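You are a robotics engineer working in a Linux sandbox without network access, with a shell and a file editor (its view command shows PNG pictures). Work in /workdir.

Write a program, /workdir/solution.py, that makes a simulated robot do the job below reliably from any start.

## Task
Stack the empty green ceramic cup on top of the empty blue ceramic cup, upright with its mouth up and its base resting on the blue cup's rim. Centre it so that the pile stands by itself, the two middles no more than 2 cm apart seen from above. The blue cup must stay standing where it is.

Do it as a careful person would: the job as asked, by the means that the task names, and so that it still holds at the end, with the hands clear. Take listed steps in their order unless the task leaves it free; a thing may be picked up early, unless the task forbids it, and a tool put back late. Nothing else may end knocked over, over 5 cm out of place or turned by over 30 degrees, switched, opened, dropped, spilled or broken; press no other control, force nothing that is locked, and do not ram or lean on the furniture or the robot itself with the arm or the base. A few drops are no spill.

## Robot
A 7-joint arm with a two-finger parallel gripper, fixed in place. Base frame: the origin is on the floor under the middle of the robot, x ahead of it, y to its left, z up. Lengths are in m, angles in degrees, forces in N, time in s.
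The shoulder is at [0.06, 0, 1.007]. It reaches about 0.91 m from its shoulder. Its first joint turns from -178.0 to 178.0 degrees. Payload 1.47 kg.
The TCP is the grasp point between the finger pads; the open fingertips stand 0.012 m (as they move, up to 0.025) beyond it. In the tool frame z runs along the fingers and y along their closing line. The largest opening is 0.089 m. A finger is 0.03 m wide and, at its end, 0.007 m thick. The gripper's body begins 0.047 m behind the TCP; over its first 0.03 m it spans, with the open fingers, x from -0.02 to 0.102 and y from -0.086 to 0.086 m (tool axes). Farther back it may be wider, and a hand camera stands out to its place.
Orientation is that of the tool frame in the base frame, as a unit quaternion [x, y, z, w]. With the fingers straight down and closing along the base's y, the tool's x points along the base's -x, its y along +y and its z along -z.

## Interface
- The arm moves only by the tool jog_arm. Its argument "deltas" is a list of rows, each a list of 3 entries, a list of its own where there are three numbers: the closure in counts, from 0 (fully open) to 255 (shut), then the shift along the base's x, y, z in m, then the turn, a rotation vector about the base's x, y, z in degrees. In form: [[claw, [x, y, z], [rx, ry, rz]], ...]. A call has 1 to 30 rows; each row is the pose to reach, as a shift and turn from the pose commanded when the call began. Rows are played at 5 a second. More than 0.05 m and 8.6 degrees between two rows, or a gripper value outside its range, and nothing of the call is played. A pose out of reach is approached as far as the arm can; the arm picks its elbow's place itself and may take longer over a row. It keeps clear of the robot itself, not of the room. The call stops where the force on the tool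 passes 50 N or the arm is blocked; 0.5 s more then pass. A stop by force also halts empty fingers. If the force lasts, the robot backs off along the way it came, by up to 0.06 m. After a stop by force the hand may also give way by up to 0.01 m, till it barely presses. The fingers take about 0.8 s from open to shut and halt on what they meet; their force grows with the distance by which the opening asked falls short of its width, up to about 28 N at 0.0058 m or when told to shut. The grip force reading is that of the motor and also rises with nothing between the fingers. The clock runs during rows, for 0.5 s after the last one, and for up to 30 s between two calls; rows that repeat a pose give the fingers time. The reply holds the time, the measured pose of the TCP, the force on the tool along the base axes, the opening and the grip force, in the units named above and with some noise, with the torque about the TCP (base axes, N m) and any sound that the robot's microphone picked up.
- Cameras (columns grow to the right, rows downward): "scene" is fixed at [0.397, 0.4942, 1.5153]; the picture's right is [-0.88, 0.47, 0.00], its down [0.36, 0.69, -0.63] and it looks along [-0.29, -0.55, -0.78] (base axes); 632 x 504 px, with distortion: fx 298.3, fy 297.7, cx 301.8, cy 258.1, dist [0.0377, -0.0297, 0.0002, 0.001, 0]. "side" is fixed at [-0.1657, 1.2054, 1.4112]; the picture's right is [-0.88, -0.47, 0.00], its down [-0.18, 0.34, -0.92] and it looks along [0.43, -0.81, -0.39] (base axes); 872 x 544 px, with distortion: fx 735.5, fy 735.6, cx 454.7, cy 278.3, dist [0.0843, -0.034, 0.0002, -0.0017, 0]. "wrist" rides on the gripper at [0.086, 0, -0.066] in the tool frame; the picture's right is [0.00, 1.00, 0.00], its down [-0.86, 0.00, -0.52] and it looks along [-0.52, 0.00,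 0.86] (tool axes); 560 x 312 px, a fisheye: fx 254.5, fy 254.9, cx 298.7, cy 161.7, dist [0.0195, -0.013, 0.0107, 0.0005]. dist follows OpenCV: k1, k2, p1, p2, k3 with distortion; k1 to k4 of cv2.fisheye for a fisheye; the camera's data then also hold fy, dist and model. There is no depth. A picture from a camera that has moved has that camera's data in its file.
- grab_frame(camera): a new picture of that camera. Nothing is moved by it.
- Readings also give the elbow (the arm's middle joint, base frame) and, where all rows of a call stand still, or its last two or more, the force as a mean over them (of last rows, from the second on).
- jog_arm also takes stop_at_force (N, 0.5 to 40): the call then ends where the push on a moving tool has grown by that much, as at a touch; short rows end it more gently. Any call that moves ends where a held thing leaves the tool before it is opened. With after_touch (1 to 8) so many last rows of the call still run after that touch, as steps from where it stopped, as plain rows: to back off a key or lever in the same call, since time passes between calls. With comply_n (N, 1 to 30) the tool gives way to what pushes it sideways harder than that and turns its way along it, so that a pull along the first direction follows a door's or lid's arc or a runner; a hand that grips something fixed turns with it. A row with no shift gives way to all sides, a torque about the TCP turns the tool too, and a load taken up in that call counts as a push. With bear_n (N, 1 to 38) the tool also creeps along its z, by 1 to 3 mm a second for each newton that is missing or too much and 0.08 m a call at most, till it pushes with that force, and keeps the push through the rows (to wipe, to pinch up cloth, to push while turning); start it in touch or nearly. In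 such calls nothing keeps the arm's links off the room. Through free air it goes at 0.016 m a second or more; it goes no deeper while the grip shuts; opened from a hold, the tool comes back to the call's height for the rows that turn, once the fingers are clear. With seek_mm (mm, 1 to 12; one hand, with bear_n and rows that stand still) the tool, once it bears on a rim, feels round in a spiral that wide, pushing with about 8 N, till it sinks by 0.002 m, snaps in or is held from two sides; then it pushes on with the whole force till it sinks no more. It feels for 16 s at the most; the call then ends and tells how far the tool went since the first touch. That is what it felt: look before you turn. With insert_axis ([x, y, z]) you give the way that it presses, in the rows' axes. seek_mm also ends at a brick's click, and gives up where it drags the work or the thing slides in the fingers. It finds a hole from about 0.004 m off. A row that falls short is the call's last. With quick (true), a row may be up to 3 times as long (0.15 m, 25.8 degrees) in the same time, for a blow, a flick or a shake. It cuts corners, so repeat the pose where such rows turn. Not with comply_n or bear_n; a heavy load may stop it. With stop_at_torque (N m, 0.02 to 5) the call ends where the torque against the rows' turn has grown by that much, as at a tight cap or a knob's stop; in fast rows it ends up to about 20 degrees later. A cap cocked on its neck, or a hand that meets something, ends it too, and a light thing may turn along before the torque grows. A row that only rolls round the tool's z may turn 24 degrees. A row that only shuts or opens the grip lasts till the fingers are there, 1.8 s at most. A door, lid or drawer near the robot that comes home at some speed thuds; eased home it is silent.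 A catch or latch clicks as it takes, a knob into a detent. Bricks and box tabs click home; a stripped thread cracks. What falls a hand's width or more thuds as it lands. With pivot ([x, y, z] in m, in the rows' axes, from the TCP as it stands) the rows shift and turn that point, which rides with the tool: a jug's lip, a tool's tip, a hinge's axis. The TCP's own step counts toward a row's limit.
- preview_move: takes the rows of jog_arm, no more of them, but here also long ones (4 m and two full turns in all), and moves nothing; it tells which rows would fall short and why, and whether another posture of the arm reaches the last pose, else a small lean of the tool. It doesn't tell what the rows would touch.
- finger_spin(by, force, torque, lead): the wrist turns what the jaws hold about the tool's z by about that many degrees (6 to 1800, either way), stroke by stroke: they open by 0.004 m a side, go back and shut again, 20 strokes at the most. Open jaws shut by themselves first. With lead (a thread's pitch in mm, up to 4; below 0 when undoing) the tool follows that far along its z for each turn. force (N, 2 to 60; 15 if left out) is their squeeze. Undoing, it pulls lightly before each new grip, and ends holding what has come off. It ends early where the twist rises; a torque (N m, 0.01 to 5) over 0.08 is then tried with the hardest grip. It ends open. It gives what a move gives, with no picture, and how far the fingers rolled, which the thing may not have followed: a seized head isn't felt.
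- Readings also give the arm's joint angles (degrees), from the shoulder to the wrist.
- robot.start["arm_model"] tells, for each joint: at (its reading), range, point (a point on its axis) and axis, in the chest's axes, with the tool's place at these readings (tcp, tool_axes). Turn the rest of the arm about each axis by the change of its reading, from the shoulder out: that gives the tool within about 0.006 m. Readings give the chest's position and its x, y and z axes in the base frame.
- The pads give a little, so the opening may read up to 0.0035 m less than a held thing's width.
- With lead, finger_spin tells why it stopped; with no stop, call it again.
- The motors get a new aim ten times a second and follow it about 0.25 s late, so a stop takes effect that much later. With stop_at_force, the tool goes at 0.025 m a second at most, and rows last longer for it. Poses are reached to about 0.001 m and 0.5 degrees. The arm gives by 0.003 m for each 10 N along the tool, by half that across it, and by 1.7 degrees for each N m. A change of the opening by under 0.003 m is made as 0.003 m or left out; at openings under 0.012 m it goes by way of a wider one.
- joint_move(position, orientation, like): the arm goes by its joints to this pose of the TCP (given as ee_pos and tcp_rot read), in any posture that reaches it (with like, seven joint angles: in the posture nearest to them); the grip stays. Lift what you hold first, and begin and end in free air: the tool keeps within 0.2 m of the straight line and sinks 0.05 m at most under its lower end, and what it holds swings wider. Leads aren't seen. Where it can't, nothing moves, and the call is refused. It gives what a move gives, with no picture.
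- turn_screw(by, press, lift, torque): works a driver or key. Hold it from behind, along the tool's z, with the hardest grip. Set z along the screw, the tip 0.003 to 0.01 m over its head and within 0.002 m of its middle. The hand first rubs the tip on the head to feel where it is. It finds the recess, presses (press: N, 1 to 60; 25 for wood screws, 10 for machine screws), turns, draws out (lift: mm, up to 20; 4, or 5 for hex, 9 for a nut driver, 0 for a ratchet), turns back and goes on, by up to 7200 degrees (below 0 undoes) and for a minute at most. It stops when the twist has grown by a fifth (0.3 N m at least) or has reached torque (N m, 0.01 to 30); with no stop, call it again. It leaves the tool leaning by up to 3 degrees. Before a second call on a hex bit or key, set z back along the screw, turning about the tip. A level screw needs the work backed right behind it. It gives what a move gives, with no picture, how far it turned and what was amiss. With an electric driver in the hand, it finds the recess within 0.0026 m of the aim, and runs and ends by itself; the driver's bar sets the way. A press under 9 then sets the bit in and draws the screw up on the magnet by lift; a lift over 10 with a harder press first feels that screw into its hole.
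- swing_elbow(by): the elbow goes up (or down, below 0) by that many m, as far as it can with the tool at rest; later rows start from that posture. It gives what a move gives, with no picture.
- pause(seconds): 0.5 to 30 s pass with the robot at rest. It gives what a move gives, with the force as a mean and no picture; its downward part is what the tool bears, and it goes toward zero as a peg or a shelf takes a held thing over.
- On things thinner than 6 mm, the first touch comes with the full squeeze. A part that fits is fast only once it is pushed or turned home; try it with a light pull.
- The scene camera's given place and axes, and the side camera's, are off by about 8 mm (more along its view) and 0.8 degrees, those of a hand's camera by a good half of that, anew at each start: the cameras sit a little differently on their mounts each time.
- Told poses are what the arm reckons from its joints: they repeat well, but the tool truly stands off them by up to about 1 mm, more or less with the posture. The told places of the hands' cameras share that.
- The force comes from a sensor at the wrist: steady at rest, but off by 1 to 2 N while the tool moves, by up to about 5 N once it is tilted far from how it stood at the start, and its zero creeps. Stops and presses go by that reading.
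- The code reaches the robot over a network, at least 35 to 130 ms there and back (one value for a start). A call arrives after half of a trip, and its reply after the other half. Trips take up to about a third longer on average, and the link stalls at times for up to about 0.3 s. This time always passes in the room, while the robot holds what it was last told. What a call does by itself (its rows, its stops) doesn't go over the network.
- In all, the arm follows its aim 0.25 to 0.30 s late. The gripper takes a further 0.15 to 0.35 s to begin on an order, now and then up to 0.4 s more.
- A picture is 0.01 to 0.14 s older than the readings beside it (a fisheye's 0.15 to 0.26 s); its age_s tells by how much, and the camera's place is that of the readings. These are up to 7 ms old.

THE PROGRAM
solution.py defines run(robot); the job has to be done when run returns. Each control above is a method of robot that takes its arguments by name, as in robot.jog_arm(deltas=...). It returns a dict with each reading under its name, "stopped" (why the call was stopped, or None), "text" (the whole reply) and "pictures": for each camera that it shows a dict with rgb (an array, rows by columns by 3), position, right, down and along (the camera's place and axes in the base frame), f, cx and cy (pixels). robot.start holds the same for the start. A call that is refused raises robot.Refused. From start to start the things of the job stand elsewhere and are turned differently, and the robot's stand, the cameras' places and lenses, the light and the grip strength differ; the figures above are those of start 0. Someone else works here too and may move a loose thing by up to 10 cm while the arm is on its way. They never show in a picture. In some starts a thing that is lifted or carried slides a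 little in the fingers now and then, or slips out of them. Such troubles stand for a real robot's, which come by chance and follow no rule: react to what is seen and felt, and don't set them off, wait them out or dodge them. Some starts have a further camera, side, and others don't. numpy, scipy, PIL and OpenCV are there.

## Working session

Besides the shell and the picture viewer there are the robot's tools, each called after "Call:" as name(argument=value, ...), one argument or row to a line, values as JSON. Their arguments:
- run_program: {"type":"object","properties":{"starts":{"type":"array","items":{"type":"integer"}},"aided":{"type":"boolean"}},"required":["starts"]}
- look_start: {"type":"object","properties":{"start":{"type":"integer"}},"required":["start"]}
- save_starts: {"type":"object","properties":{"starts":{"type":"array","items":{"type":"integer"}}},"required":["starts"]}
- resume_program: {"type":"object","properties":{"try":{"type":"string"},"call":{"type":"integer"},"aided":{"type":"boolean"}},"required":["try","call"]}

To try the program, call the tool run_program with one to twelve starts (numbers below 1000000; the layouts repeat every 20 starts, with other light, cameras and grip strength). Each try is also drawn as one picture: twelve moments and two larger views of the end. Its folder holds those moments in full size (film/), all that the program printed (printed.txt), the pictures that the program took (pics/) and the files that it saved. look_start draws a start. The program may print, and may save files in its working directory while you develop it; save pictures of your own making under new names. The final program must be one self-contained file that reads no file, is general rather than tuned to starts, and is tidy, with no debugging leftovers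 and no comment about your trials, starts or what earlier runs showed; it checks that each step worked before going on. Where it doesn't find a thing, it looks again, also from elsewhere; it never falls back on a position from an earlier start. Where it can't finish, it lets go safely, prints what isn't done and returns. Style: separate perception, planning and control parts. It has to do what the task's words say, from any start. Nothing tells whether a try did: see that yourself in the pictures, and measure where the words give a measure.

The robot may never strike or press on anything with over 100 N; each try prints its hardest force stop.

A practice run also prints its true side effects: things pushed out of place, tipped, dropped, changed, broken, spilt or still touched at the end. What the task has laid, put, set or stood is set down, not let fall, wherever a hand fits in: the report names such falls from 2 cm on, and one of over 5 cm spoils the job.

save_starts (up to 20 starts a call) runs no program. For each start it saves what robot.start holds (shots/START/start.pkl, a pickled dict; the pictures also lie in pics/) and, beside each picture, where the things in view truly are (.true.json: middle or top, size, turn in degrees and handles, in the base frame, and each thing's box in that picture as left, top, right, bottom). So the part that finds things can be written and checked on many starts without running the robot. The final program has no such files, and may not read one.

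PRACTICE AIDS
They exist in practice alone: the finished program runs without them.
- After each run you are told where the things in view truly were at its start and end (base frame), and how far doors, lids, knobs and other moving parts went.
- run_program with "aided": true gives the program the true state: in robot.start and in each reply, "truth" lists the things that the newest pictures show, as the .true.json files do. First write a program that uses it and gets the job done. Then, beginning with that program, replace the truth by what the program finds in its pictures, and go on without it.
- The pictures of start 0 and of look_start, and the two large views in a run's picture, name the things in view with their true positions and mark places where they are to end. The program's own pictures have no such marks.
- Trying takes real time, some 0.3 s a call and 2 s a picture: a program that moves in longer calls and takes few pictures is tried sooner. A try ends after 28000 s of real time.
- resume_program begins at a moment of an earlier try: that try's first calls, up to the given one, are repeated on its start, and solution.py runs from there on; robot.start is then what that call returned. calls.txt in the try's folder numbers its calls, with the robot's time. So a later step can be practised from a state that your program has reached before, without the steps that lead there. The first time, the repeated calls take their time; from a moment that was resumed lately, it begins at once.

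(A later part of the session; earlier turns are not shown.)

View /tmp/m_scene_0.png

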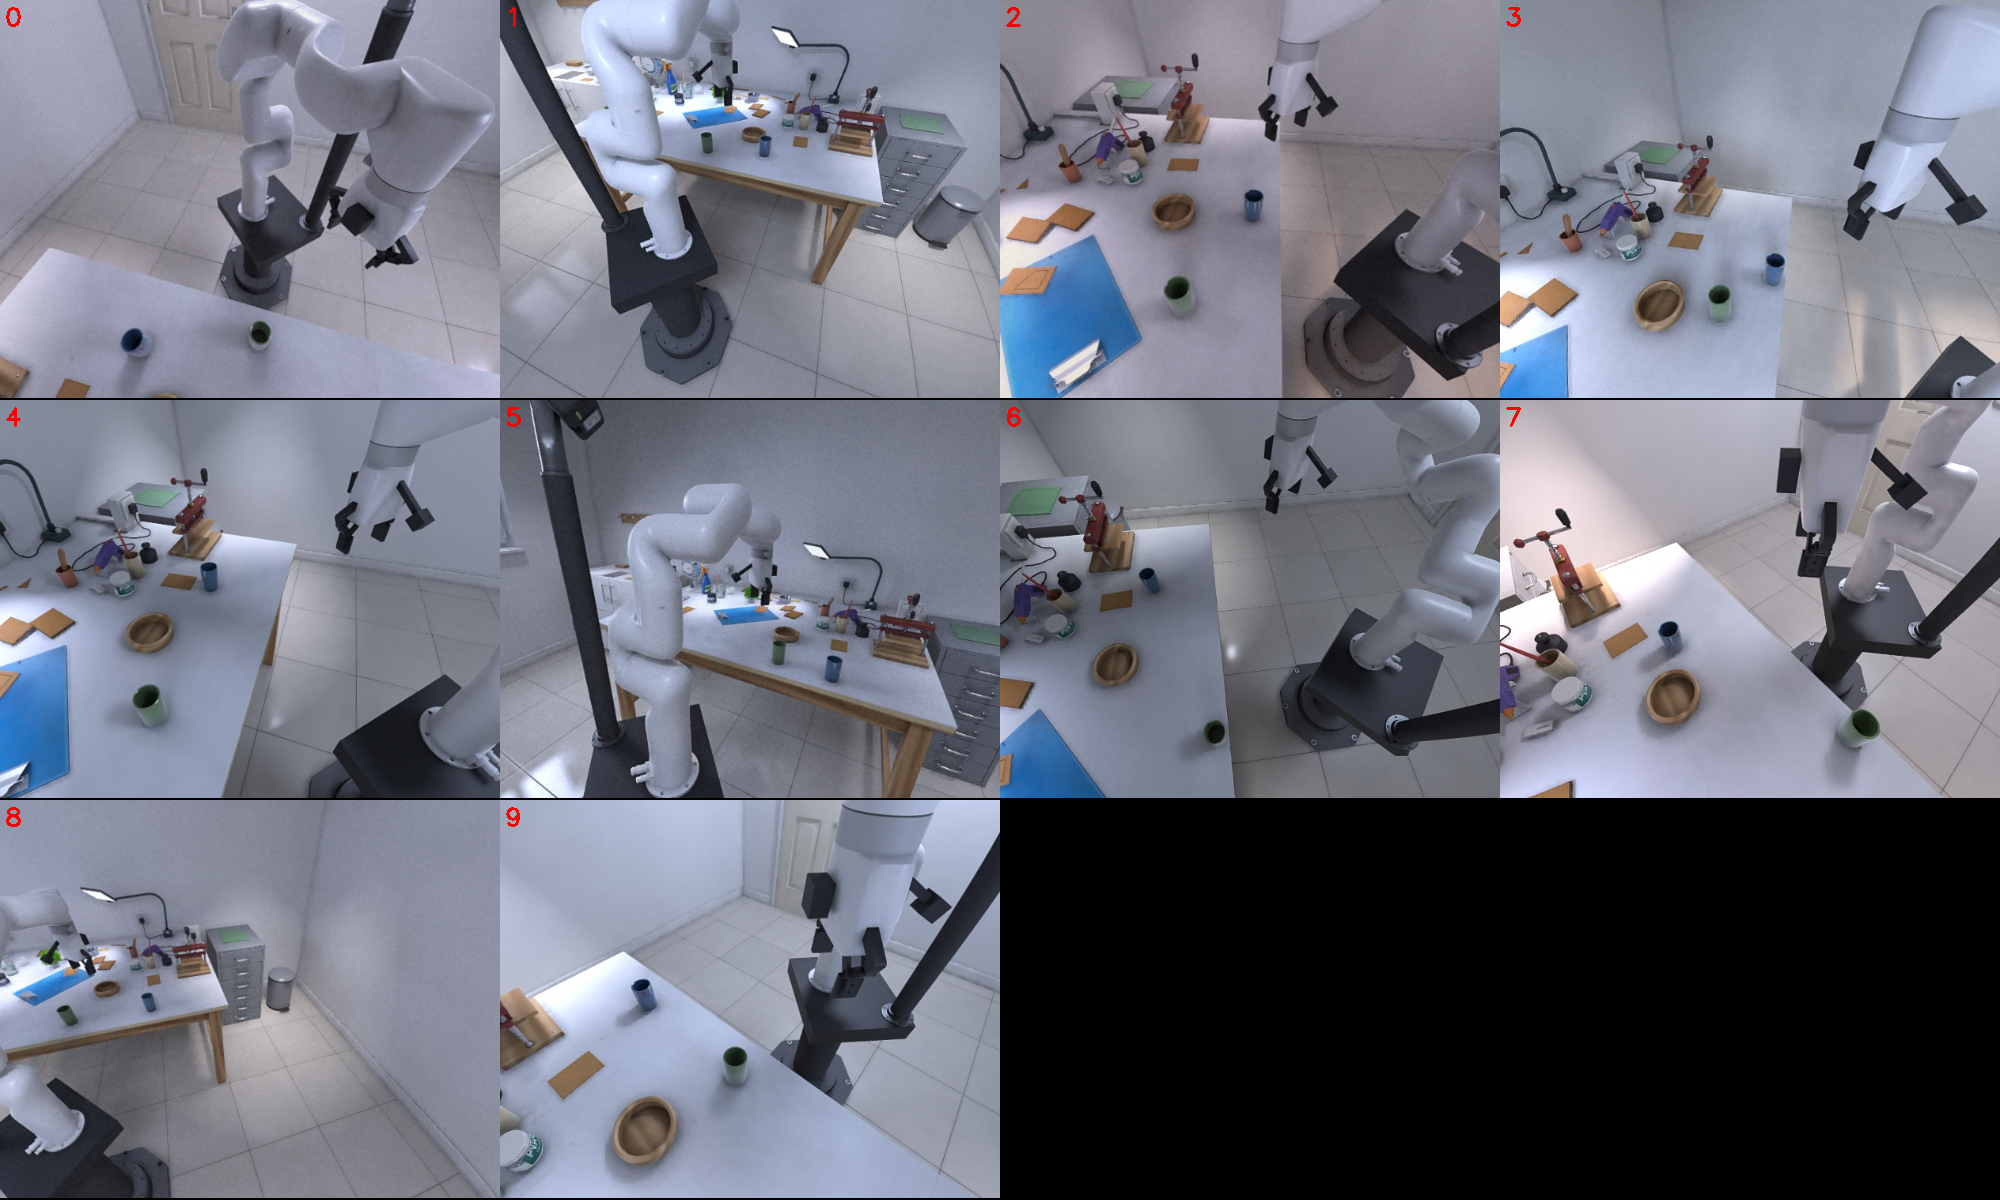

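View /tmp/m_wrist_0.png

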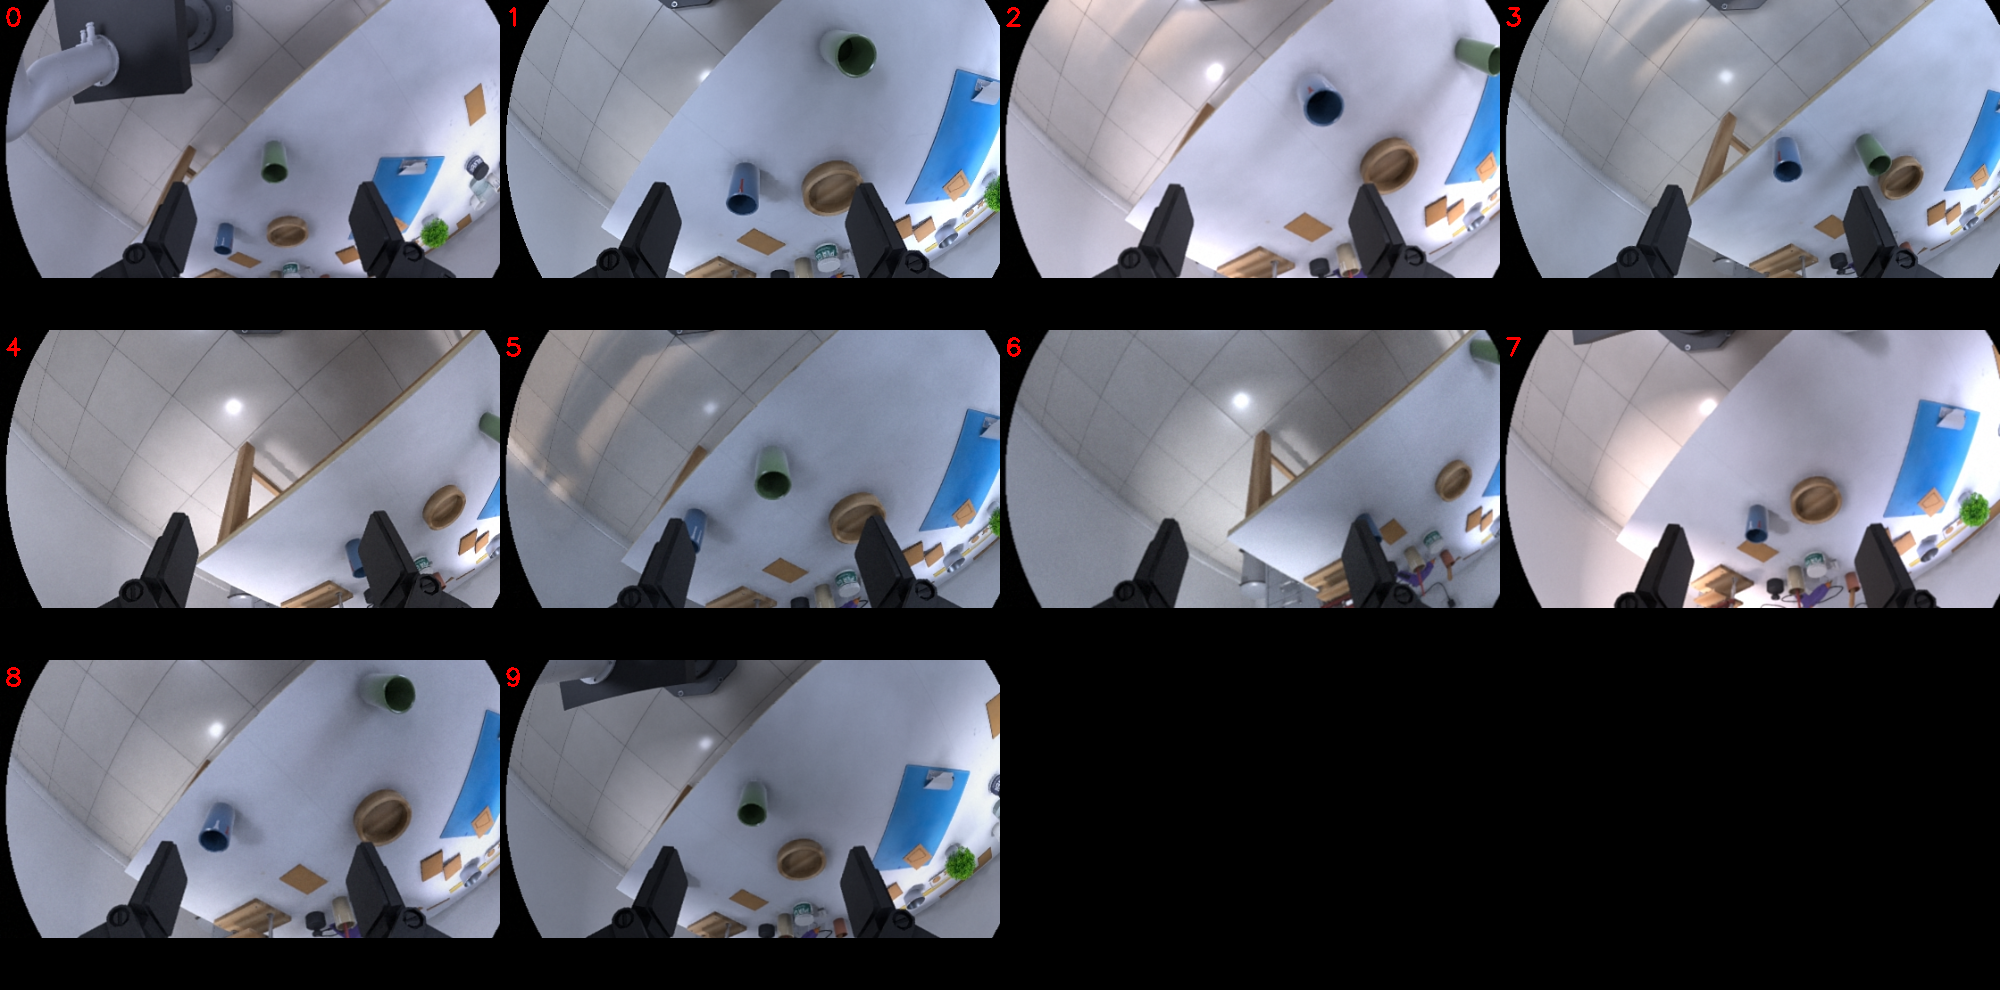

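View /tmp/m_side_0.png

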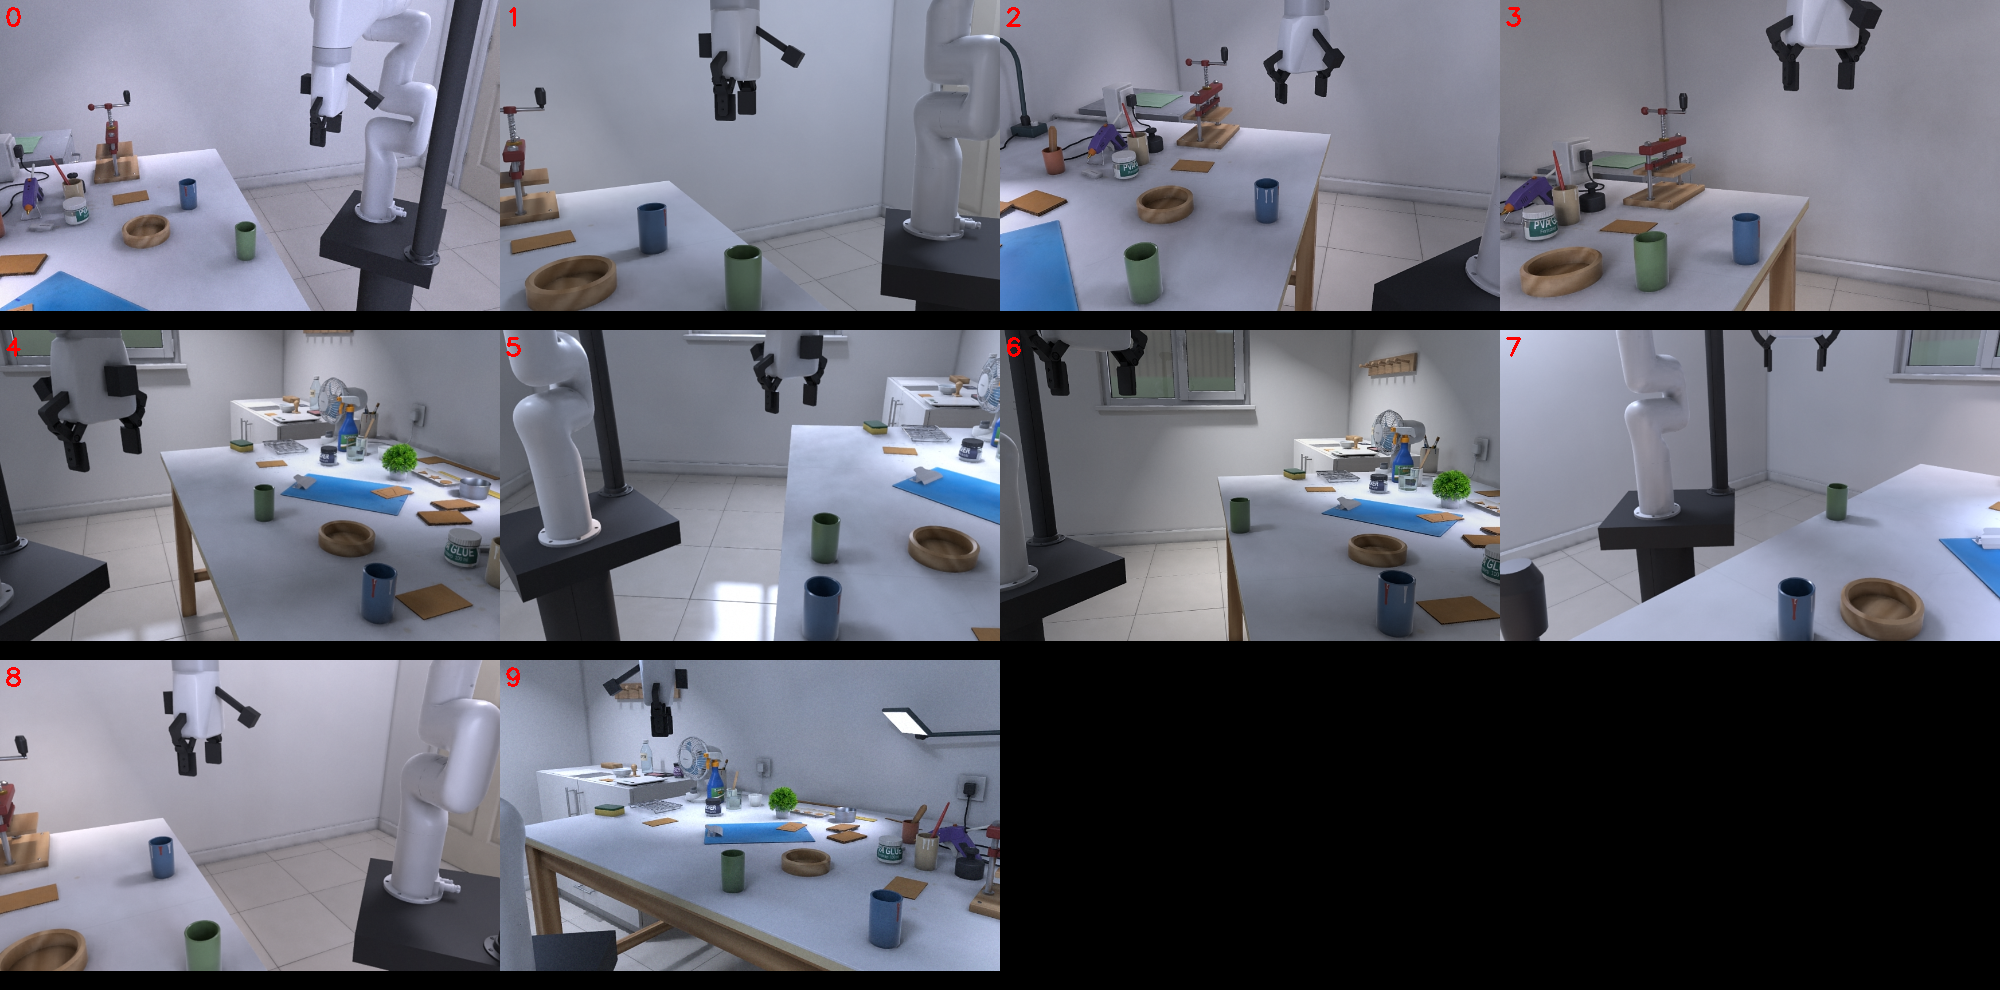

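```bash
cd /workdir; python3 - <<'E'
import cv2,numpy as np,json
for c in ['side','wrist']:
    tiles=[]
    for s in range(20):
        im=cv2.imread(f'shots/{s}/pics/000_{c}.png')
        for t in json.load(open(f'shots/{s}/pics/000_{c}.true.json'))['things']:
            if 'pot' not in t['name']: continue
            l,tp,r,b=t['box']; cx,cy=(l+r)/2,(tp+b)/2; h=max(r-l,b-tp)*0.62
            M=np.array([[110/h,0,110-cx*110/h],[0,110/h,110-cy*110/h]])
            x=cv2.warpAffine(im,M,(220,220),flags=cv2.INTER_CUBIC)
            cv2.putText(x,str(s),(3,15),0,0.5,(0,0,255),1)
            tiles.append(x)
    while len(tiles)%8: tiles.append(tiles[0]*0)
    cv2.imwrite(f'/tmp/z_{c}.png',np.vstack([np.hstack(tiles[i:i+8]) for i in range(0,len(tiles),8)]))
E
```

```text
Traceback (most recent call last):
  File "<stdin>", line 8, in <module>
KeyError: 'box'
```

View /tmp/z_side.png

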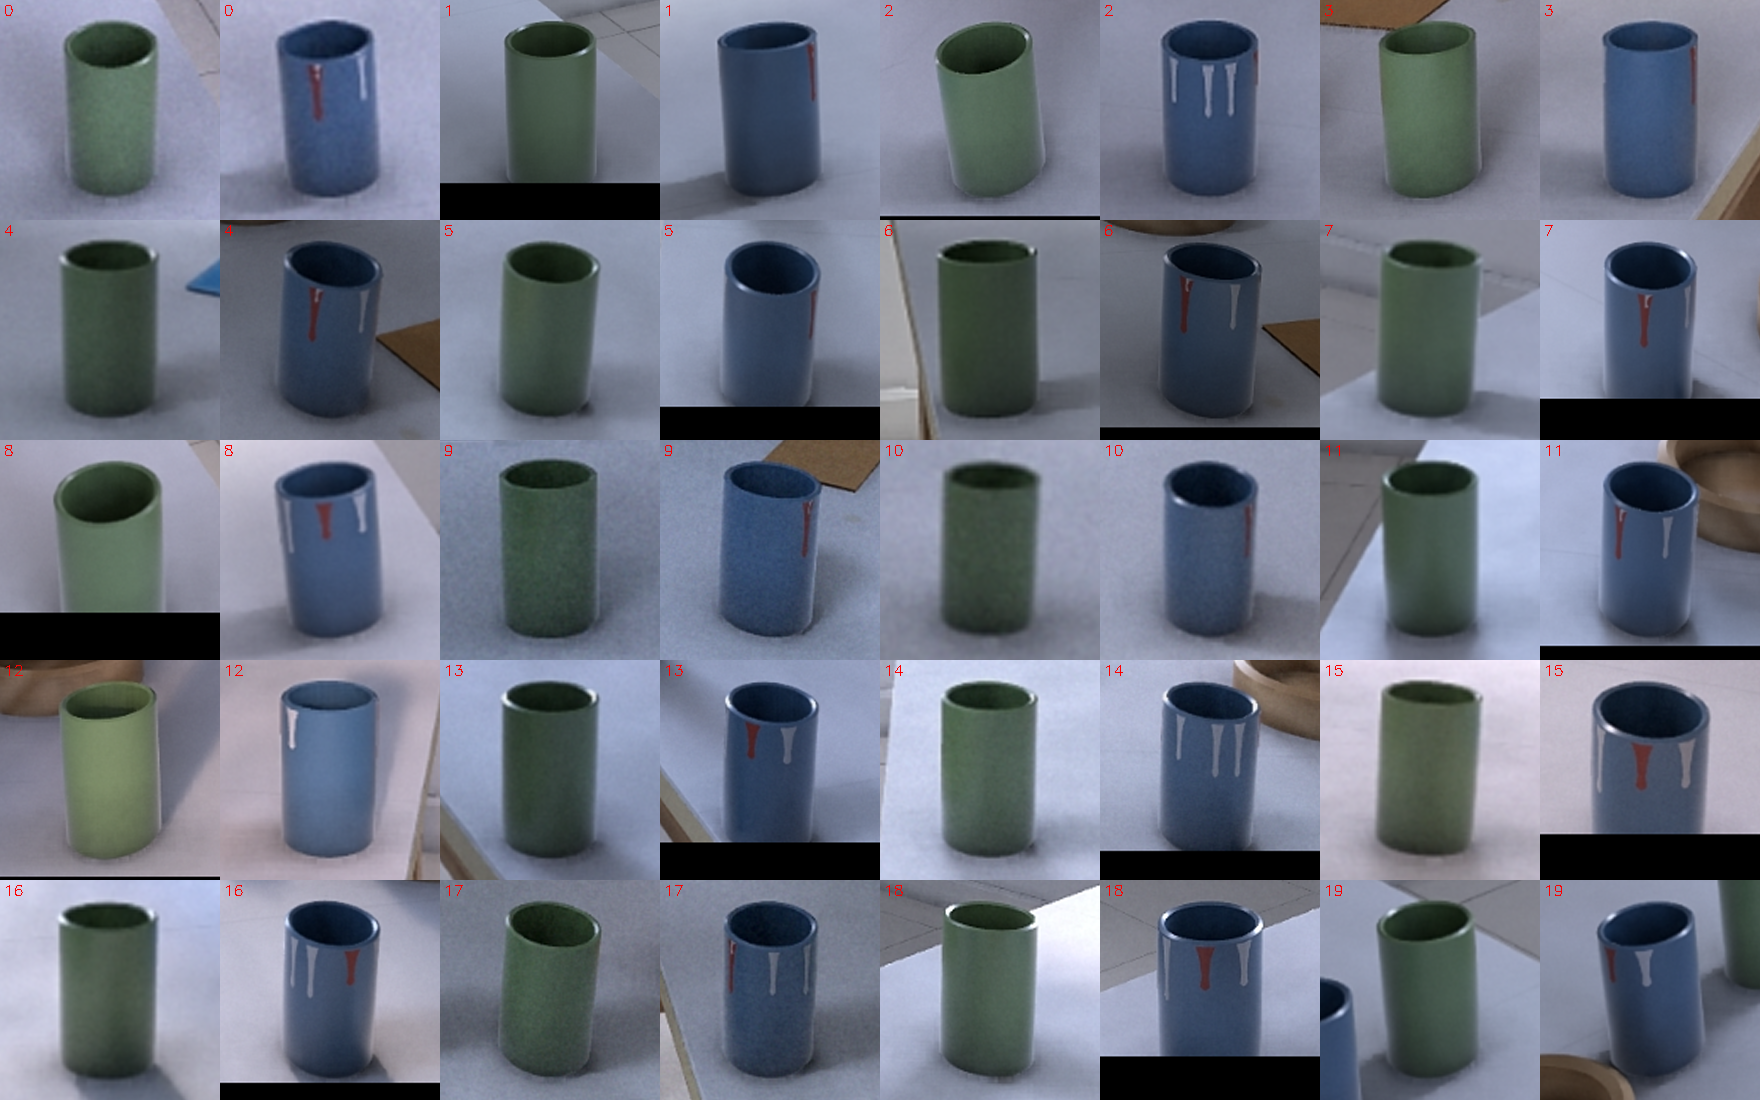

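View /tmp/z_wrist.png

```text
The path /tmp/z_wrist.png does not exist. Please provide a valid path.
```

```bash
cd /workdir; mkdir -p dev; cat > solution.py <<'E'
import pickle
import numpy as np
from scipy.spatial.transform import Rotation as Rot

LOG=[]
def orient(az, tilt):
    a,t=np.radians(az),np.radians(tilt)
    e=np.array([np.cos(a),np.sin(a),0]); u=np.array([0,0,1.])
    z=e*np.sin(t)-u*np.cos(t); x=e*np.cos(t)+u*np.sin(t)
    return Rot.from_matrix(np.c_[x,np.cross(z,x),z])
class A:
    def __init__(s,r):
        s.r=r; s.last=r.start; s.claw=0; s.truth={}; s.note(r.start,'start')
    def note(s,rep,tag):
        s.last=rep
        for t in rep.get('truth',[]) or []: s.truth[t['name']]=t
        LOG.append((tag,{k:v for k,v in rep.items()}))
        print(tag,rep['time'],rep['ee_pos'],rep['joint angles'],'F',rep['contact_force'],'w',rep['gripper_width'],rep['gripper_force'],rep['stopped'],list(rep.get('pictures',{})))
        return rep
    def move(s,p,R,tag,step=0.04,**kw):
        p0=np.array(s.last['ee_pos']); R0=Rot.from_quat(s.last['tcp_rot'])
        d=np.array(p)-p0; rv=(R*R0.inv()).as_rotvec(degrees=True)
        n=int(max(1,np.ceil(np.linalg.norm(d)/step),np.ceil(np.linalg.norm(rv)/7.5)))
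        rows=[[s.claw,(d*k/n).tolist(),(rv*k/n).tolist()] for k in range(1,n+1)]
        rows.append(rows[-1])
        return s.note(s.r.jog_arm(deltas=rows[:30],**kw),tag)
    def grip(s,c,tag):
        s.claw=c
        return s.note(s.r.jog_arm(deltas=[[c,[0,0,0],[0,0,0]]]*3),tag)
    def look(s,tag,cam='wrist'):
        r=s.note(s.r.grab_frame(camera=cam),tag)
        print('   ',[(t['name'],t['centre'],t['tilt']) for t in r.get('truth',[])])
        return r
def az(p): return np.degrees(np.arctan2(p[1],p[0]-0.06))
def rad(p): a=np.radians(az(p)); return np.array([np.cos(a),np.sin(a),0])
def run(robot):
    a=A(robot); Z=np.array([0,0,1.])
    try:
        G=lambda: np.array(a.truth['pencil pot']['centre']); B=lambda: np.array(a.truth['paint brush pot']['centre'])
        m=(G()+B())/2
        p=np.array([0.06,0,0])+rad(m)*0.48+Z*1.1
        a.move(p,orient(az(m)+90,0),'mid'); print(a.last['text']); a.look('mid')
        a.move(p,orient(az(m),30),'over'); a.look('over')
        g=G(); R=orient(az(g),30)
        a.move(g+Z*0.14-rad(g)*0.04,R,'g_high'); a.look('g_high')
        g=G()
        a.move(g+Z*0.08-rad(g)*0.02,R,'g_low'); a.look('g_low')
        g=G()
        a.move(g+Z*0.0195,R,'g_at',step=0.02); a.look('g_at'); a.look('g_at','side')
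        a.grip(255,'shut'); print(a.last['text']); a.look('shut')
        a.move(g+Z*0.14,R,'lift',step=0.02); a.look('lift')
        b=B(); R=orient(az(b),30)
        a.move(b+Z*0.14-rad(b)*0.07,R,'b_near',step=0.03); a.look('b_near')
        b=B()
        a.move(b+Z*0.125,R,'b_over',step=0.02); a.look('b_over'); a.look('b_over','side')
        a.move(b+Z*0.095,R,'b_down',step=0.004,stop_at_force=3); print(a.last['text']); a.look('b_down')
        a.grip(0,'open'); a.look('open')
        a.move(b+Z*0.2-rad(b)*0.04,R,'up',step=0.02); a.look('up')
        a.move(b+Z*0.2-rad(b)*0.15,R,'back'); a.look('back'); a.look('back','scene'); a.look('back','side')
    finally:
        pickle.dump(LOG,open('log.pkl','wb'))
E
```

```text
(no output)
```

Call:
run_program(
  starts=[0,6],
  aided=true,
)

```text
start 0: the program crashed; ended at 3 s after 2 calls; force stops 0; side effects: none; picture: runs/002_start0/film.png
truly, at the start (base frame, m): pencil pot middle [0.296, 0.412, 0.802], turned -176.0 degrees; paint brush pot middle [0.583, 0.27, 0.802], turned -65.0 degrees
truly, at the end (base frame, m): pencil pot middle [0.296, 0.412, 0.802], turned -176.0 degrees; paint brush pot middle [0.583, 0.27, 0.802], turned -65.0 degrees; press-out ring middle [0.585, 0.458, 0.775], turned -45.0 degrees
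start 0.0 [0.1048, 0.4022, 1.1232] [82.2, -13.2, 1.2, 105.2, 0.3, 88.1, -96.6] F [0.0, 0.0, 0.0] w 0.0887 0.0 None ['scene', 'wrist', 'side']
mid 2.8 [0.4174, 0.3206, 1.1004] [59.0, 0.8, -17.2, 94.1, 0.0, 85.1, -90.1] F [0.1, -0.3, -0.2] w 0.0887 0.1 None []
time: 2.8
ee_pos: [0.4174, 0.3206, 1.1004]
tcp_rot: [0.407, 0.914, -0.001, 0.002]
contact_force: [0.1, -0.3, -0.2]
moment: [0.06, 0.01, 0.0]
gripper_width: 0.0887
gripper_force: 0.1
joint angles: [59.0, 0.8, -17.2, 94.1, 0.0, 85.1, -90.1]
elbow: [0.101, 0.0391, 1.2988]
joints allow a turn about the tool's z of: [260.0, -80.0]
chest position: [0.0002, 0.0001, 1.0071]
chest axes: [[1.0, 0.0, 0.0], [0.0, 1.0, 0.0], [0.0, 0.0, 1.0]]
Traceback (most recent call last):
  File "solution.py", line 42, in run
    a.move(p,orient(az(m)+90,0),'mid'); print(a.last['text']); a.look('mid')
                                                               ~~~~~~^^^^^^^
  File "solution.py", line 31, in look
    r=s.note(s.r.grab_frame(camera=cam),tag)
  File "solution.py", line 18, in note
    print(tag,rep['time'],rep['ee_pos'],rep['joint angles'],'F',rep['contact_force'],'w',rep['gripper_width'],rep['gripper_force'],rep['stopped'],list(rep.get('pictures',{})))
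              ~~~^^^^^^^^
KeyError: 'time'

start 6: the program crashed; ended at 3 s after 2 calls; force stops 0; side effects: none; picture: runs/002_start6/film.png
truly, at the start (base frame, m): pencil pot middle [0.293, 0.486, 0.802], turned -99.0 degrees; paint brush pot middle [0.792, 0.262, 0.802], turned 80.0 degrees
truly, at the end (base frame, m): pencil pot middle [0.293, 0.486, 0.802], turned -99.0 degrees; paint brush pot middle [0.792, 0.262, 0.802], turned 80.0 degrees
start 0.0 [0.4629, -0.0077, 1.1308] [101.3, -55.4, -54.4, 99.4, -46.3, 112.3, -138.6] F [0.0, 0.0, 0.0] w 0.0888 0.1 None ['scene', 'wrist', 'side']
mid 2.6 [0.4394, 0.2943, 1.1004] [138.1, -20.6, -85.2, 93.2, -20.7, 88.8, -74.0] F [-0.2, 0.0, -0.3] w 0.0888 0.1 None []
time: 2.6
ee_pos: [0.4394, 0.2943, 1.1004]
tcp_rot: [0.442, 0.897, -0.002, 0.001]
contact_force: [-0.2, 0.0, -0.3]
moment: [-0.02, -0.03, -0.01]
gripper_width: 0.0888
gripper_force: 0.1
joint angles: [138.1, -20.6, -85.2, 93.2, -20.7, 88.8, -74.0]
elbow: [0.1682, -0.027, 1.2831]
joints allow a turn about the tool's z of: [260.0, -130.0]
chest position: [-0.0, 0.0001, 1.0069]
chest axes: [[1.0, 0.0, 0.0], [0.0, 1.0, 0.0], [0.0, 0.0, 1.0]]
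Traceback (most recent call last):
  File "solution.py", line 42, in run
    a.move(p,orient(az(m)+90,0),'mid'); print(a.last['text']); a.look('mid')
                                                               ~~~~~~^^^^^^^
  File "solution.py", line 31, in look
    r=s.note(s.r.grab_frame(camera=cam),tag)
  File "solution.py", line 18, in note
    print(tag,rep['time'],rep['ee_pos'],rep['joint angles'],'F',rep['contact_force'],'w',rep['gripper_width'],rep['gripper_force'],rep['stopped'],list(rep.get('pictures',{})))
              ~~~^^^^^^^^
KeyError: 'time'
```

```bash
cd /workdir; python3 - <<'E'
s=open('solution.py').read()
s=s.replace("""        s.last=rep
        for t in""","""        if 'ee_pos' in rep: s.last=rep
        for t in""")
s=s.replace("""        LOG.append((tag,{k:v for k,v in rep.items()}))
""","""        LOG.append((tag,{k:v for k,v in rep.items()},{k:v for k,v in s.last.items() if k!='pictures'}))
        if 'ee_pos' not in rep: return rep
""")
s=s.replace("""a.move(p,orient(az(m)+90,0),'mid'); print(a.last['text']); a.look('mid')""","""a.note(robot.joint_move(position=p.tolist(),orientation=orient(az(m)+90,0).as_quat().tolist(),like=[az(m),0,0,95,0,85,-90]),'mid'); print(a.last['text']); print(a.look('mid')['text'])""")
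open('solution.py','w').write(s)
E
```

```text
(no output)
```

Call:
run_program(
  starts=[0,6],
  aided=true,
)

```text
start 0: the program crashed; ended at 9 s after 8 calls; force stops 0; side effects: none; picture: runs/003_start0/film.png
truly, at the start (base frame, m): pencil pot middle [0.296, 0.412, 0.802], turned -176.0 degrees; paint brush pot middle [0.583, 0.27, 0.802], turned -65.0 degrees
truly, at the end (base frame, m): pencil pot middle [0.296, 0.412, 0.802], turned -176.0 degrees; paint brush pot middle [0.583, 0.27, 0.802], turned -65.0 degrees; press-out ring middle [0.585, 0.458, 0.775], turned -45.0 degrees; board clip middle [0.354, 0.798, 0.776], turned to -0.0 degrees (shut 0.0, open 28.0)
truly, parts that move: board clip turns from 0 (shut) to 28 (open) degrees: -0 at the start, -0 to -0 on the way, -0 at the end
start 0.0 [0.1048, 0.4022, 1.1232] [82.2, -13.2, 1.2, 105.2, 0.3, 88.1, -96.6] F [0.0, 0.0, 0.0] w 0.0887 0.0 None ['scene', 'wrist', 'side']
mid 1.6 [0.4176, 0.3196, 1.0998] [46.9, 0.8, -5.1, 94.2, -0.1, 85.2, -89.9] F [-0.3, 0.0, -0.2] w 0.0887 0.1 None []
time: 1.6
ee_pos: [0.4176, 0.3196, 1.0998]
tcp_rot: [0.409, 0.912, -0.002, 0.0]
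contact_force: [-0.3, 0.0, -0.2]
moment: [-0.01, -0.06, 0.0]
gripper_width: 0.0887
gripper_force: 0.1
joint angles: [46.9, 0.8, -5.1, 94.2, -0.1, 85.2, -89.9]
elbow: [0.102, 0.0381, 1.2988]
chest position: [0.0003, 0.0001, 1.0071]
chest axes: [[1.0, -0.0002, 0.0], [0.0002, 1.0, 0.0], [0.0, 0.0, 1.0]]
    [('pencil pot', [0.296, 0.412, 0.802], 0), ('paint brush pot', [0.583, 0.27, 0.802], 0), ('press-out ring', [0.585, 0.458, 0.775], 0)]
taken
over 5.1 [0.416, 0.3222, 1.0999] [30.1, -22.1, 10.5, 128.1, 6.1, 43.7, -4.5] F [-0.4, 0.5, -0.1] w 0.0887 0.1 None []
    [('pencil pot', [0.296, 0.412, 0.802], 0), ('paint brush pot', [0.583, 0.27, 0.802], 0), ('press-out ring', [0.585, 0.458, 0.775], 0)]
g_high 7.2 [0.2767, 0.3768, 0.9423] [45.6, -21.5, 16.5, 154.3, 16.6, 16.9, -12.3] F [-0.2, 0.1, 0.0] w 0.0887 0.0 None []
    [('pencil pot', [0.296, 0.412, 0.802], 0), ('paint brush pot', [0.583, 0.27, 0.802], 0), ('press-out ring', [0.585, 0.458, 0.775], 0)]
g_low 8.4 [0.2858, 0.3946, 0.8818] [44.0, -7.4, 19.1, 154.2, 14.8, 3.0, -11.4] F [-0.5, 0.1, 0.0] w 0.0887 0.1 None []
Traceback (most recent call last):
  File "solution.py", line 48, in run
    a.move(g+Z*0.08-rad(g)*0.02,R,'g_low'); a.look('g_low')
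                                            ~~~~~~^^^^^^^^^
  File "solution.py", line 33, in look
    print('   ',[(t['name'],t['centre'],t['tilt']) for t in r.get('truth',[])])
                                        ~^^^^^^^^
KeyError: 'tilt'

start 6: the program crashed; ended at 10 s after 8 calls; force stops 0; side effects: none; picture: runs/003_start6/film.png
truly, at the start (base frame, m): pencil pot middle [0.293, 0.486, 0.802], turned -99.0 degrees; paint brush pot middle [0.792, 0.262, 0.802], turned 80.0 degrees
truly, at the end (base frame, m): pencil pot middle [0.293, 0.486, 0.802], turned -99.0 degrees; paint brush pot middle [0.792, 0.262, 0.802], turned 80.0 degrees; press-out ring middle [0.656, 0.529, 0.775], turned -45.0 degrees; board clip middle [0.425, 0.869, 0.776], turned to -0.0 degrees (shut 0.0, open 28.0)
truly, parts that move: board clip turns from 0 (shut) to 28 (open) degrees: -0 at the start, -0 to -0 on the way, -0 at the end
start 0.0 [0.4629, -0.0077, 1.1308] [101.3, -55.4, -54.4, 99.4, -46.3, 112.3, -138.6] F [0.0, 0.0, 0.0] w 0.0888 0.1 None ['scene', 'wrist', 'side']
mid 2.2 [0.44, 0.294, 1.0995] [42.4, 0.9, -4.7, 94.1, 0.0, 85.1, -90.0] F [0.1, -0.1, 0.2] w 0.0888 0.1 None []
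time: 2.2
ee_pos: [0.44, 0.294, 1.0995]
tcp_rot: [0.441, 0.898, -0.001, 0.0]
contact_force: [0.1, -0.1, 0.2]
moment: [0.02, 0.01, -0.01]
gripper_width: 0.0888
gripper_force: 0.1
joint angles: [42.4, 0.9, -4.7, 94.1, 0.0, 85.1, -90.0]
elbow: [0.1052, 0.035, 1.2991]
chest position: [-0.0, 0.0001, 1.0069]
chest axes: [[1.0, 0.0, 0.0], [0.0, 1.0, 0.0], [0.0, 0.0, 1.0]]
    [('pencil pot', [0.293, 0.486, 0.802], 0), ('paint brush pot', [0.792, 0.262, 0.802], 0)]
taken
over 5.8 [0.4379, 0.2944, 1.1003] [28.1, -22.2, 8.5, 128.3, 5.3, 43.7, -3.8] F [0.1, 0.0, 0.2] w 0.0888 0.1 None []
    [('pencil pot', [0.293, 0.486, 0.802], 0), ('paint brush pot', [0.792, 0.262, 0.802], 0)]
g_high 8.2 [0.2765, 0.45, 0.9421] [42.5, -8.4, 22.7, 142.6, 9.4, 15.1, -6.8] F [-0.1, 0.1, -0.2] w 0.0888 0.0 None []
    [('pencil pot', [0.293, 0.486, 0.802], 0), ('paint brush pot', [0.792, 0.262, 0.802], 0), ('press-out ring', [0.656, 0.529, 0.775], 0)]
g_low 9.6 [0.284, 0.4678, 0.8823] [40.1, 4.1, 23.0, 141.5, -9.6, 4.9, 7.6] F [0.3, -0.1, -0.1] w 0.0888 0.0 None []
Traceback (most recent call last):
  File "solution.py", line 48, in run
    a.move(g+Z*0.08-rad(g)*0.02,R,'g_low'); a.look('g_low')
                                            ~~~~~~^^^^^^^^^
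  File "solution.py", line 33, in look
    print('   ',[(t['name'],t['centre'],t['tilt']) for t in r.get('truth',[])])
                                        ~^^^^^^^^
KeyError: 'tilt'
```

```bash
cd /workdir; sed -i "s/t\['tilt'\]) for t in r.get('truth',\[\])\]/t.get('tilt')) for t in r.get('truth',[]) if 'pot' in t['name']]/" solution.py
```

```text
(no output)
```

Call:
run_program(
  starts=[0,6],
  aided=true,
)

```text
start 0: the program ran to its end; ended at 27 s after 30 calls; force stops 0; side effects: none; picture: runs/004_start0/film.png
truly, at the start (base frame, m): pencil pot middle [0.296, 0.412, 0.802], turned -176.0 degrees; paint brush pot middle [0.583, 0.27, 0.802], turned -65.0 degrees
truly, at the end (base frame, m): pencil pot middle [0.584, 0.271, 0.887], turned 154.0 degrees; paint brush pot middle [0.583, 0.27, 0.802], turned -65.0 degrees; press-out ring middle [0.585, 0.458, 0.775], turned -45.0 degrees; backing card middle [0.785, 0.311, 0.761], turned -41.0 degrees
truly, parts that move: board clip turns from 0 (shut) to 28 (open) degrees: -0 at the start, -0 to -0 on the way, -0 at the end; press screw turns from 0 (shut) to 1800 (open) degrees: 0 at the start, 0 to 0 on the way, 0 at the end; press yoke slides from 0 (shut) to 60 (open) mm: 0 at the start, 0 to 0 on the way, 0 at the end; press platen slides from 0 (shut) to 14 (open) mm: -0 at the start, -0 to -0 on the way, -0 at the end
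-6.1, 15.2, 4.5] F [0.0, 0.6, -1.1] w 0.0527 26.4 None []
    [('pencil pot', [0.522, 0.239, 0.923], 0), ('paint brush pot', [0.583, 0.27, 0.802], 0), ('glue brush pot', [0.891, 0.432, 0.802], 0)]
b_over 19.4 [0.5827, 0.2708, 0.9273] [49.2, 10.4, -21.5, 124.4, 11.4, 16.5, -8.4] F [0.1, -0.1, -1.7] w 0.0527 26.5 None []
    [('pencil pot', [0.583, 0.271, 0.908], 0), ('paint brush pot', [0.583, 0.27, 0.802], 0), ('glue brush pot', [0.891, 0.432, 0.802], 0)]
    [('pencil pot', [0.583, 0.271, 0.908], 0), ('paint brush pot', [0.583, 0.27, 0.802], 0), ('glue brush pot', [0.891, 0.432, 0.802], 0)]
b_down 21.6 [0.5832, 0.27, 0.907] [51.2, 12.8, -22.9, 125.7, 16.3, 12.4, -11.8] F [0.1, 0.1, 0.3] w 0.0527 26.2 stopped in row 8: the force on the tool changed by as much as was asked; the commanded pose now lies on the row's line, as far along as the tool got []
time: 21.6
ee_pos: [0.5832, 0.27, 0.907]
tcp_rot: [0.938, 0.225, 0.255, -0.062]
contact_force: [0.1, 0.1, 0.3]
moment: [-0.02, -0.02, -0.07]
gripper_width: 0.0527
gripper_force: 26.2
joint angles: [51.2, 12.8, -22.9, 125.7, 16.3, 12.4, -11.8]
elbow: [0.146, 0.0751, 1.282]
joints allow a turn about the tool's z of: [220.0, -220.0]
chest position: [0.0002, 0.0001, 1.0071]
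chest axes: [[1.0, 0.0, 0.0], [0.0, 1.0, 0.0], [0.0, 0.0, 1.0]]
stopped in row 8: the force on the tool changed by as much as was asked; the commanded pose now lies on the row's line, as far along as the tool got
    [('pencil pot', [0.584, 0.271, 0.888], 0), ('paint brush pot', [0.583, 0.27, 0.802], 0), ('glue brush pot', [0.891, 0.432, 0.802], 0)]
open 23.5 [0.5832, 0.27, 0.907] [51.2, 12.8, -22.9, 125.7, 16.2, 12.4, -11.7] F [0.2, 0.4, 0.0] w 0.0887 0.0 None []
    [('pencil pot', [0.584, 0.271, 0.887], 0), ('paint brush pot', [0.583, 0.27, 0.802], 0), ('glue brush pot', [0.891, 0.432, 0.802], 0)]
up 25.6 [0.5472, 0.2513, 1.0021] [54.9, -4.6, -27.4, 127.5, -4.6, 26.9, 3.3] F [0.0, 0.1, 0.0] w 0.0887 0.0 None []
    [('pencil pot', [0.584, 0.271, 0.887], 0), ('paint brush pot', [0.583, 0.27, 0.802], 0), ('glue brush pot', [0.891, 0.432, 0.802], 0)]
back 27.0 [0.4494, 0.2014, 1.0018] [49.0, -28.0, -21.6, 147.7, -20.0, 29.6, 14.7] F [-0.2, 0.2, 0.2] w 0.0887 0.0 None []
    [('pencil pot', [0.584, 0.271, 0.887], 0), ('paint brush pot', [0.583, 0.27, 0.802], 0)]
    [('pencil pot', [0.584, 0.271, 0.887], 0), ('paint brush pot', [0.583, 0.27, 0.802], 0)]
    [('pencil pot', [0.584, 0.271, 0.887], 0), ('paint brush pot', [0.583, 0.27, 0.802], 0)]

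start 6: the program ran to its end; ended at 31 s after 30 calls; force stops 0; side effects: none; picture: runs/004_start6/film.png
truly, at the start (base frame, m): pencil pot middle [0.293, 0.486, 0.802], turned -99.0 degrees; paint brush pot middle [0.792, 0.262, 0.802], turned 80.0 degrees
truly, at the end (base frame, m): pencil pot middle [0.792, 0.263, 0.887], turned -139.0 degrees; paint brush pot middle [0.792, 0.262, 0.802], turned 80.0 degrees; backing card middle [0.856, 0.382, 0.761], turned -41.0 degrees; press-out ring middle [0.656, 0.529, 0.775], turned -45.0 degrees; press screw middle [1.043, 0.23, 1.0], turned to 0.0 degrees (shut 0.0, open 1800.0); press yoke middle [1.054, 0.24, 0.87], slid to 0.0 (shut 0.0, open 0.06); press platen middle [1.054, 0.24, 0.844], slid to -0.0 (shut 0.0, open 0.014)
truly, parts that move: board clip turns from 0 (shut) to 28 (open) degrees: -0 at the start, -0 to -0 on the way, -0 at the end; press screw turns from 0 (shut) to 1800 (open) degrees: 0 at the start, 0 to 0 on the way, 0 at the end; press yoke slides from 0 (shut) to 60 (open) mm: 0 at the start, 0 to 0 on the way, 0 at the end; press platen slides from 0 (shut) to 14 (open) mm: -0 at the start, -0 to -0 on the way, -0 at the end; glue gun switch slides from 0 (shut) to 7 (open) mm: 0 at the start, 0 to 0 on the way, 0 at the end; hot-melt stick slides from 0 (shut) to 64 (open) mm: 0 at the start, 0 to 0 on the way, 0 at the end; glue gun trigger turns from 0 (shut) to 16 (open) degrees: -0 at the start, -0 to -0 on the way, -0 at the end
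, 93.2, -3.6, 27.9, 2.3] F [0.1, -0.2, -2.1] w 0.0532 26.0 None []
    [('pencil pot', [0.726, 0.238, 0.922], 0), ('paint brush pot', [0.792, 0.262, 0.802], 0), ('glue brush pot', [0.962, 0.502, 0.802], 0)]
b_over 22.4 [0.7917, 0.2622, 0.9259] [17.4, 45.2, 3.5, 69.8, -4.2, 35.0, 2.3] F [0.2, 0.2, -1.6] w 0.0532 25.9 None []
    [('pencil pot', [0.791, 0.262, 0.907], 1), ('paint brush pot', [0.792, 0.262, 0.802], 0), ('glue brush pot', [0.962, 0.502, 0.802], 0)]
    [('pencil pot', [0.791, 0.262, 0.907], 1), ('paint brush pot', [0.792, 0.262, 0.802], 0), ('glue brush pot', [0.962, 0.502, 0.802], 0)]
b_down 24.9 [0.7923, 0.2625, 0.9074] [17.2, 46.5, 3.7, 70.9, -4.1, 32.6, 1.7] F [0.5, 0.5, 0.4] w 0.0532 25.7 stopped in row 8: the force on the tool changed by as much as was asked; the commanded pose now lies on the row's line, as far along as the tool got []
time: 24.9
ee_pos: [0.7923, 0.2625, 0.9074]
tcp_rot: [0.951, 0.169, 0.256, -0.045]
contact_force: [0.5, 0.5, 0.4]
moment: [-0.01, 0.06, -0.03]
gripper_width: 0.0532
gripper_force: 25.7
joint angles: [17.2, 46.5, 3.7, 70.9, -4.1, 32.6, 1.7]
elbow: [0.2958, 0.0772, 1.1708]
joints allow a turn about the tool's z of: [200.0, -200.0]
chest position: [-0.0, 0.0001, 1.0069]
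chest axes: [[1.0, 0.0, 0.0], [0.0, 1.0, 0.0], [0.0, 0.0, 1.0]]
stopped in row 8: the force on the tool changed by as much as was asked; the commanded pose now lies on the row's line, as far along as the tool got
    [('pencil pot', [0.791, 0.263, 0.888], 1), ('paint brush pot', [0.792, 0.262, 0.802], 0), ('glue brush pot', [0.962, 0.502, 0.802], 0)]
open 26.8 [0.7923, 0.2625, 0.9074] [17.2, 46.5, 3.7, 70.9, -4.1, 32.6, 1.7] F [0.1, 0.1, 0.1] w 0.0888 0.0 None []
    [('pencil pot', [0.792, 0.263, 0.887], 0), ('paint brush pot', [0.792, 0.262, 0.802], 0), ('glue brush pot', [0.962, 0.502, 0.802], 0)]
up 29.0 [0.7541, 0.2482, 1.0019] [16.6, 32.1, 4.2, 79.0, -3.6, 38.9, 2.1] F [0.0, 0.0, 0.0] w 0.0888 0.2 None []
    [('pencil pot', [0.792, 0.263, 0.887], 0), ('paint brush pot', [0.792, 0.262, 0.802], 0), ('glue brush pot', [0.962, 0.502, 0.802], 0)]
back 30.6 [0.6506, 0.2119, 1.0015] [14.7, 10.4, 5.2, 110.3, -1.6, 29.4, 1.2] F [-0.2, -0.4, -0.5] w 0.0888 0.1 None []
    [('pencil pot', [0.792, 0.263, 0.887], 0), ('paint brush pot', [0.792, 0.262, 0.802], 0)]
    [('pencil pot', [0.792, 0.263, 0.887], 0), ('paint brush pot', [0.792, 0.262, 0.802], 0)]
    [('pencil pot', [0.792, 0.263, 0.887], 0), ('paint brush pot', [0.792, 0.262, 0.802], 0)]
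```

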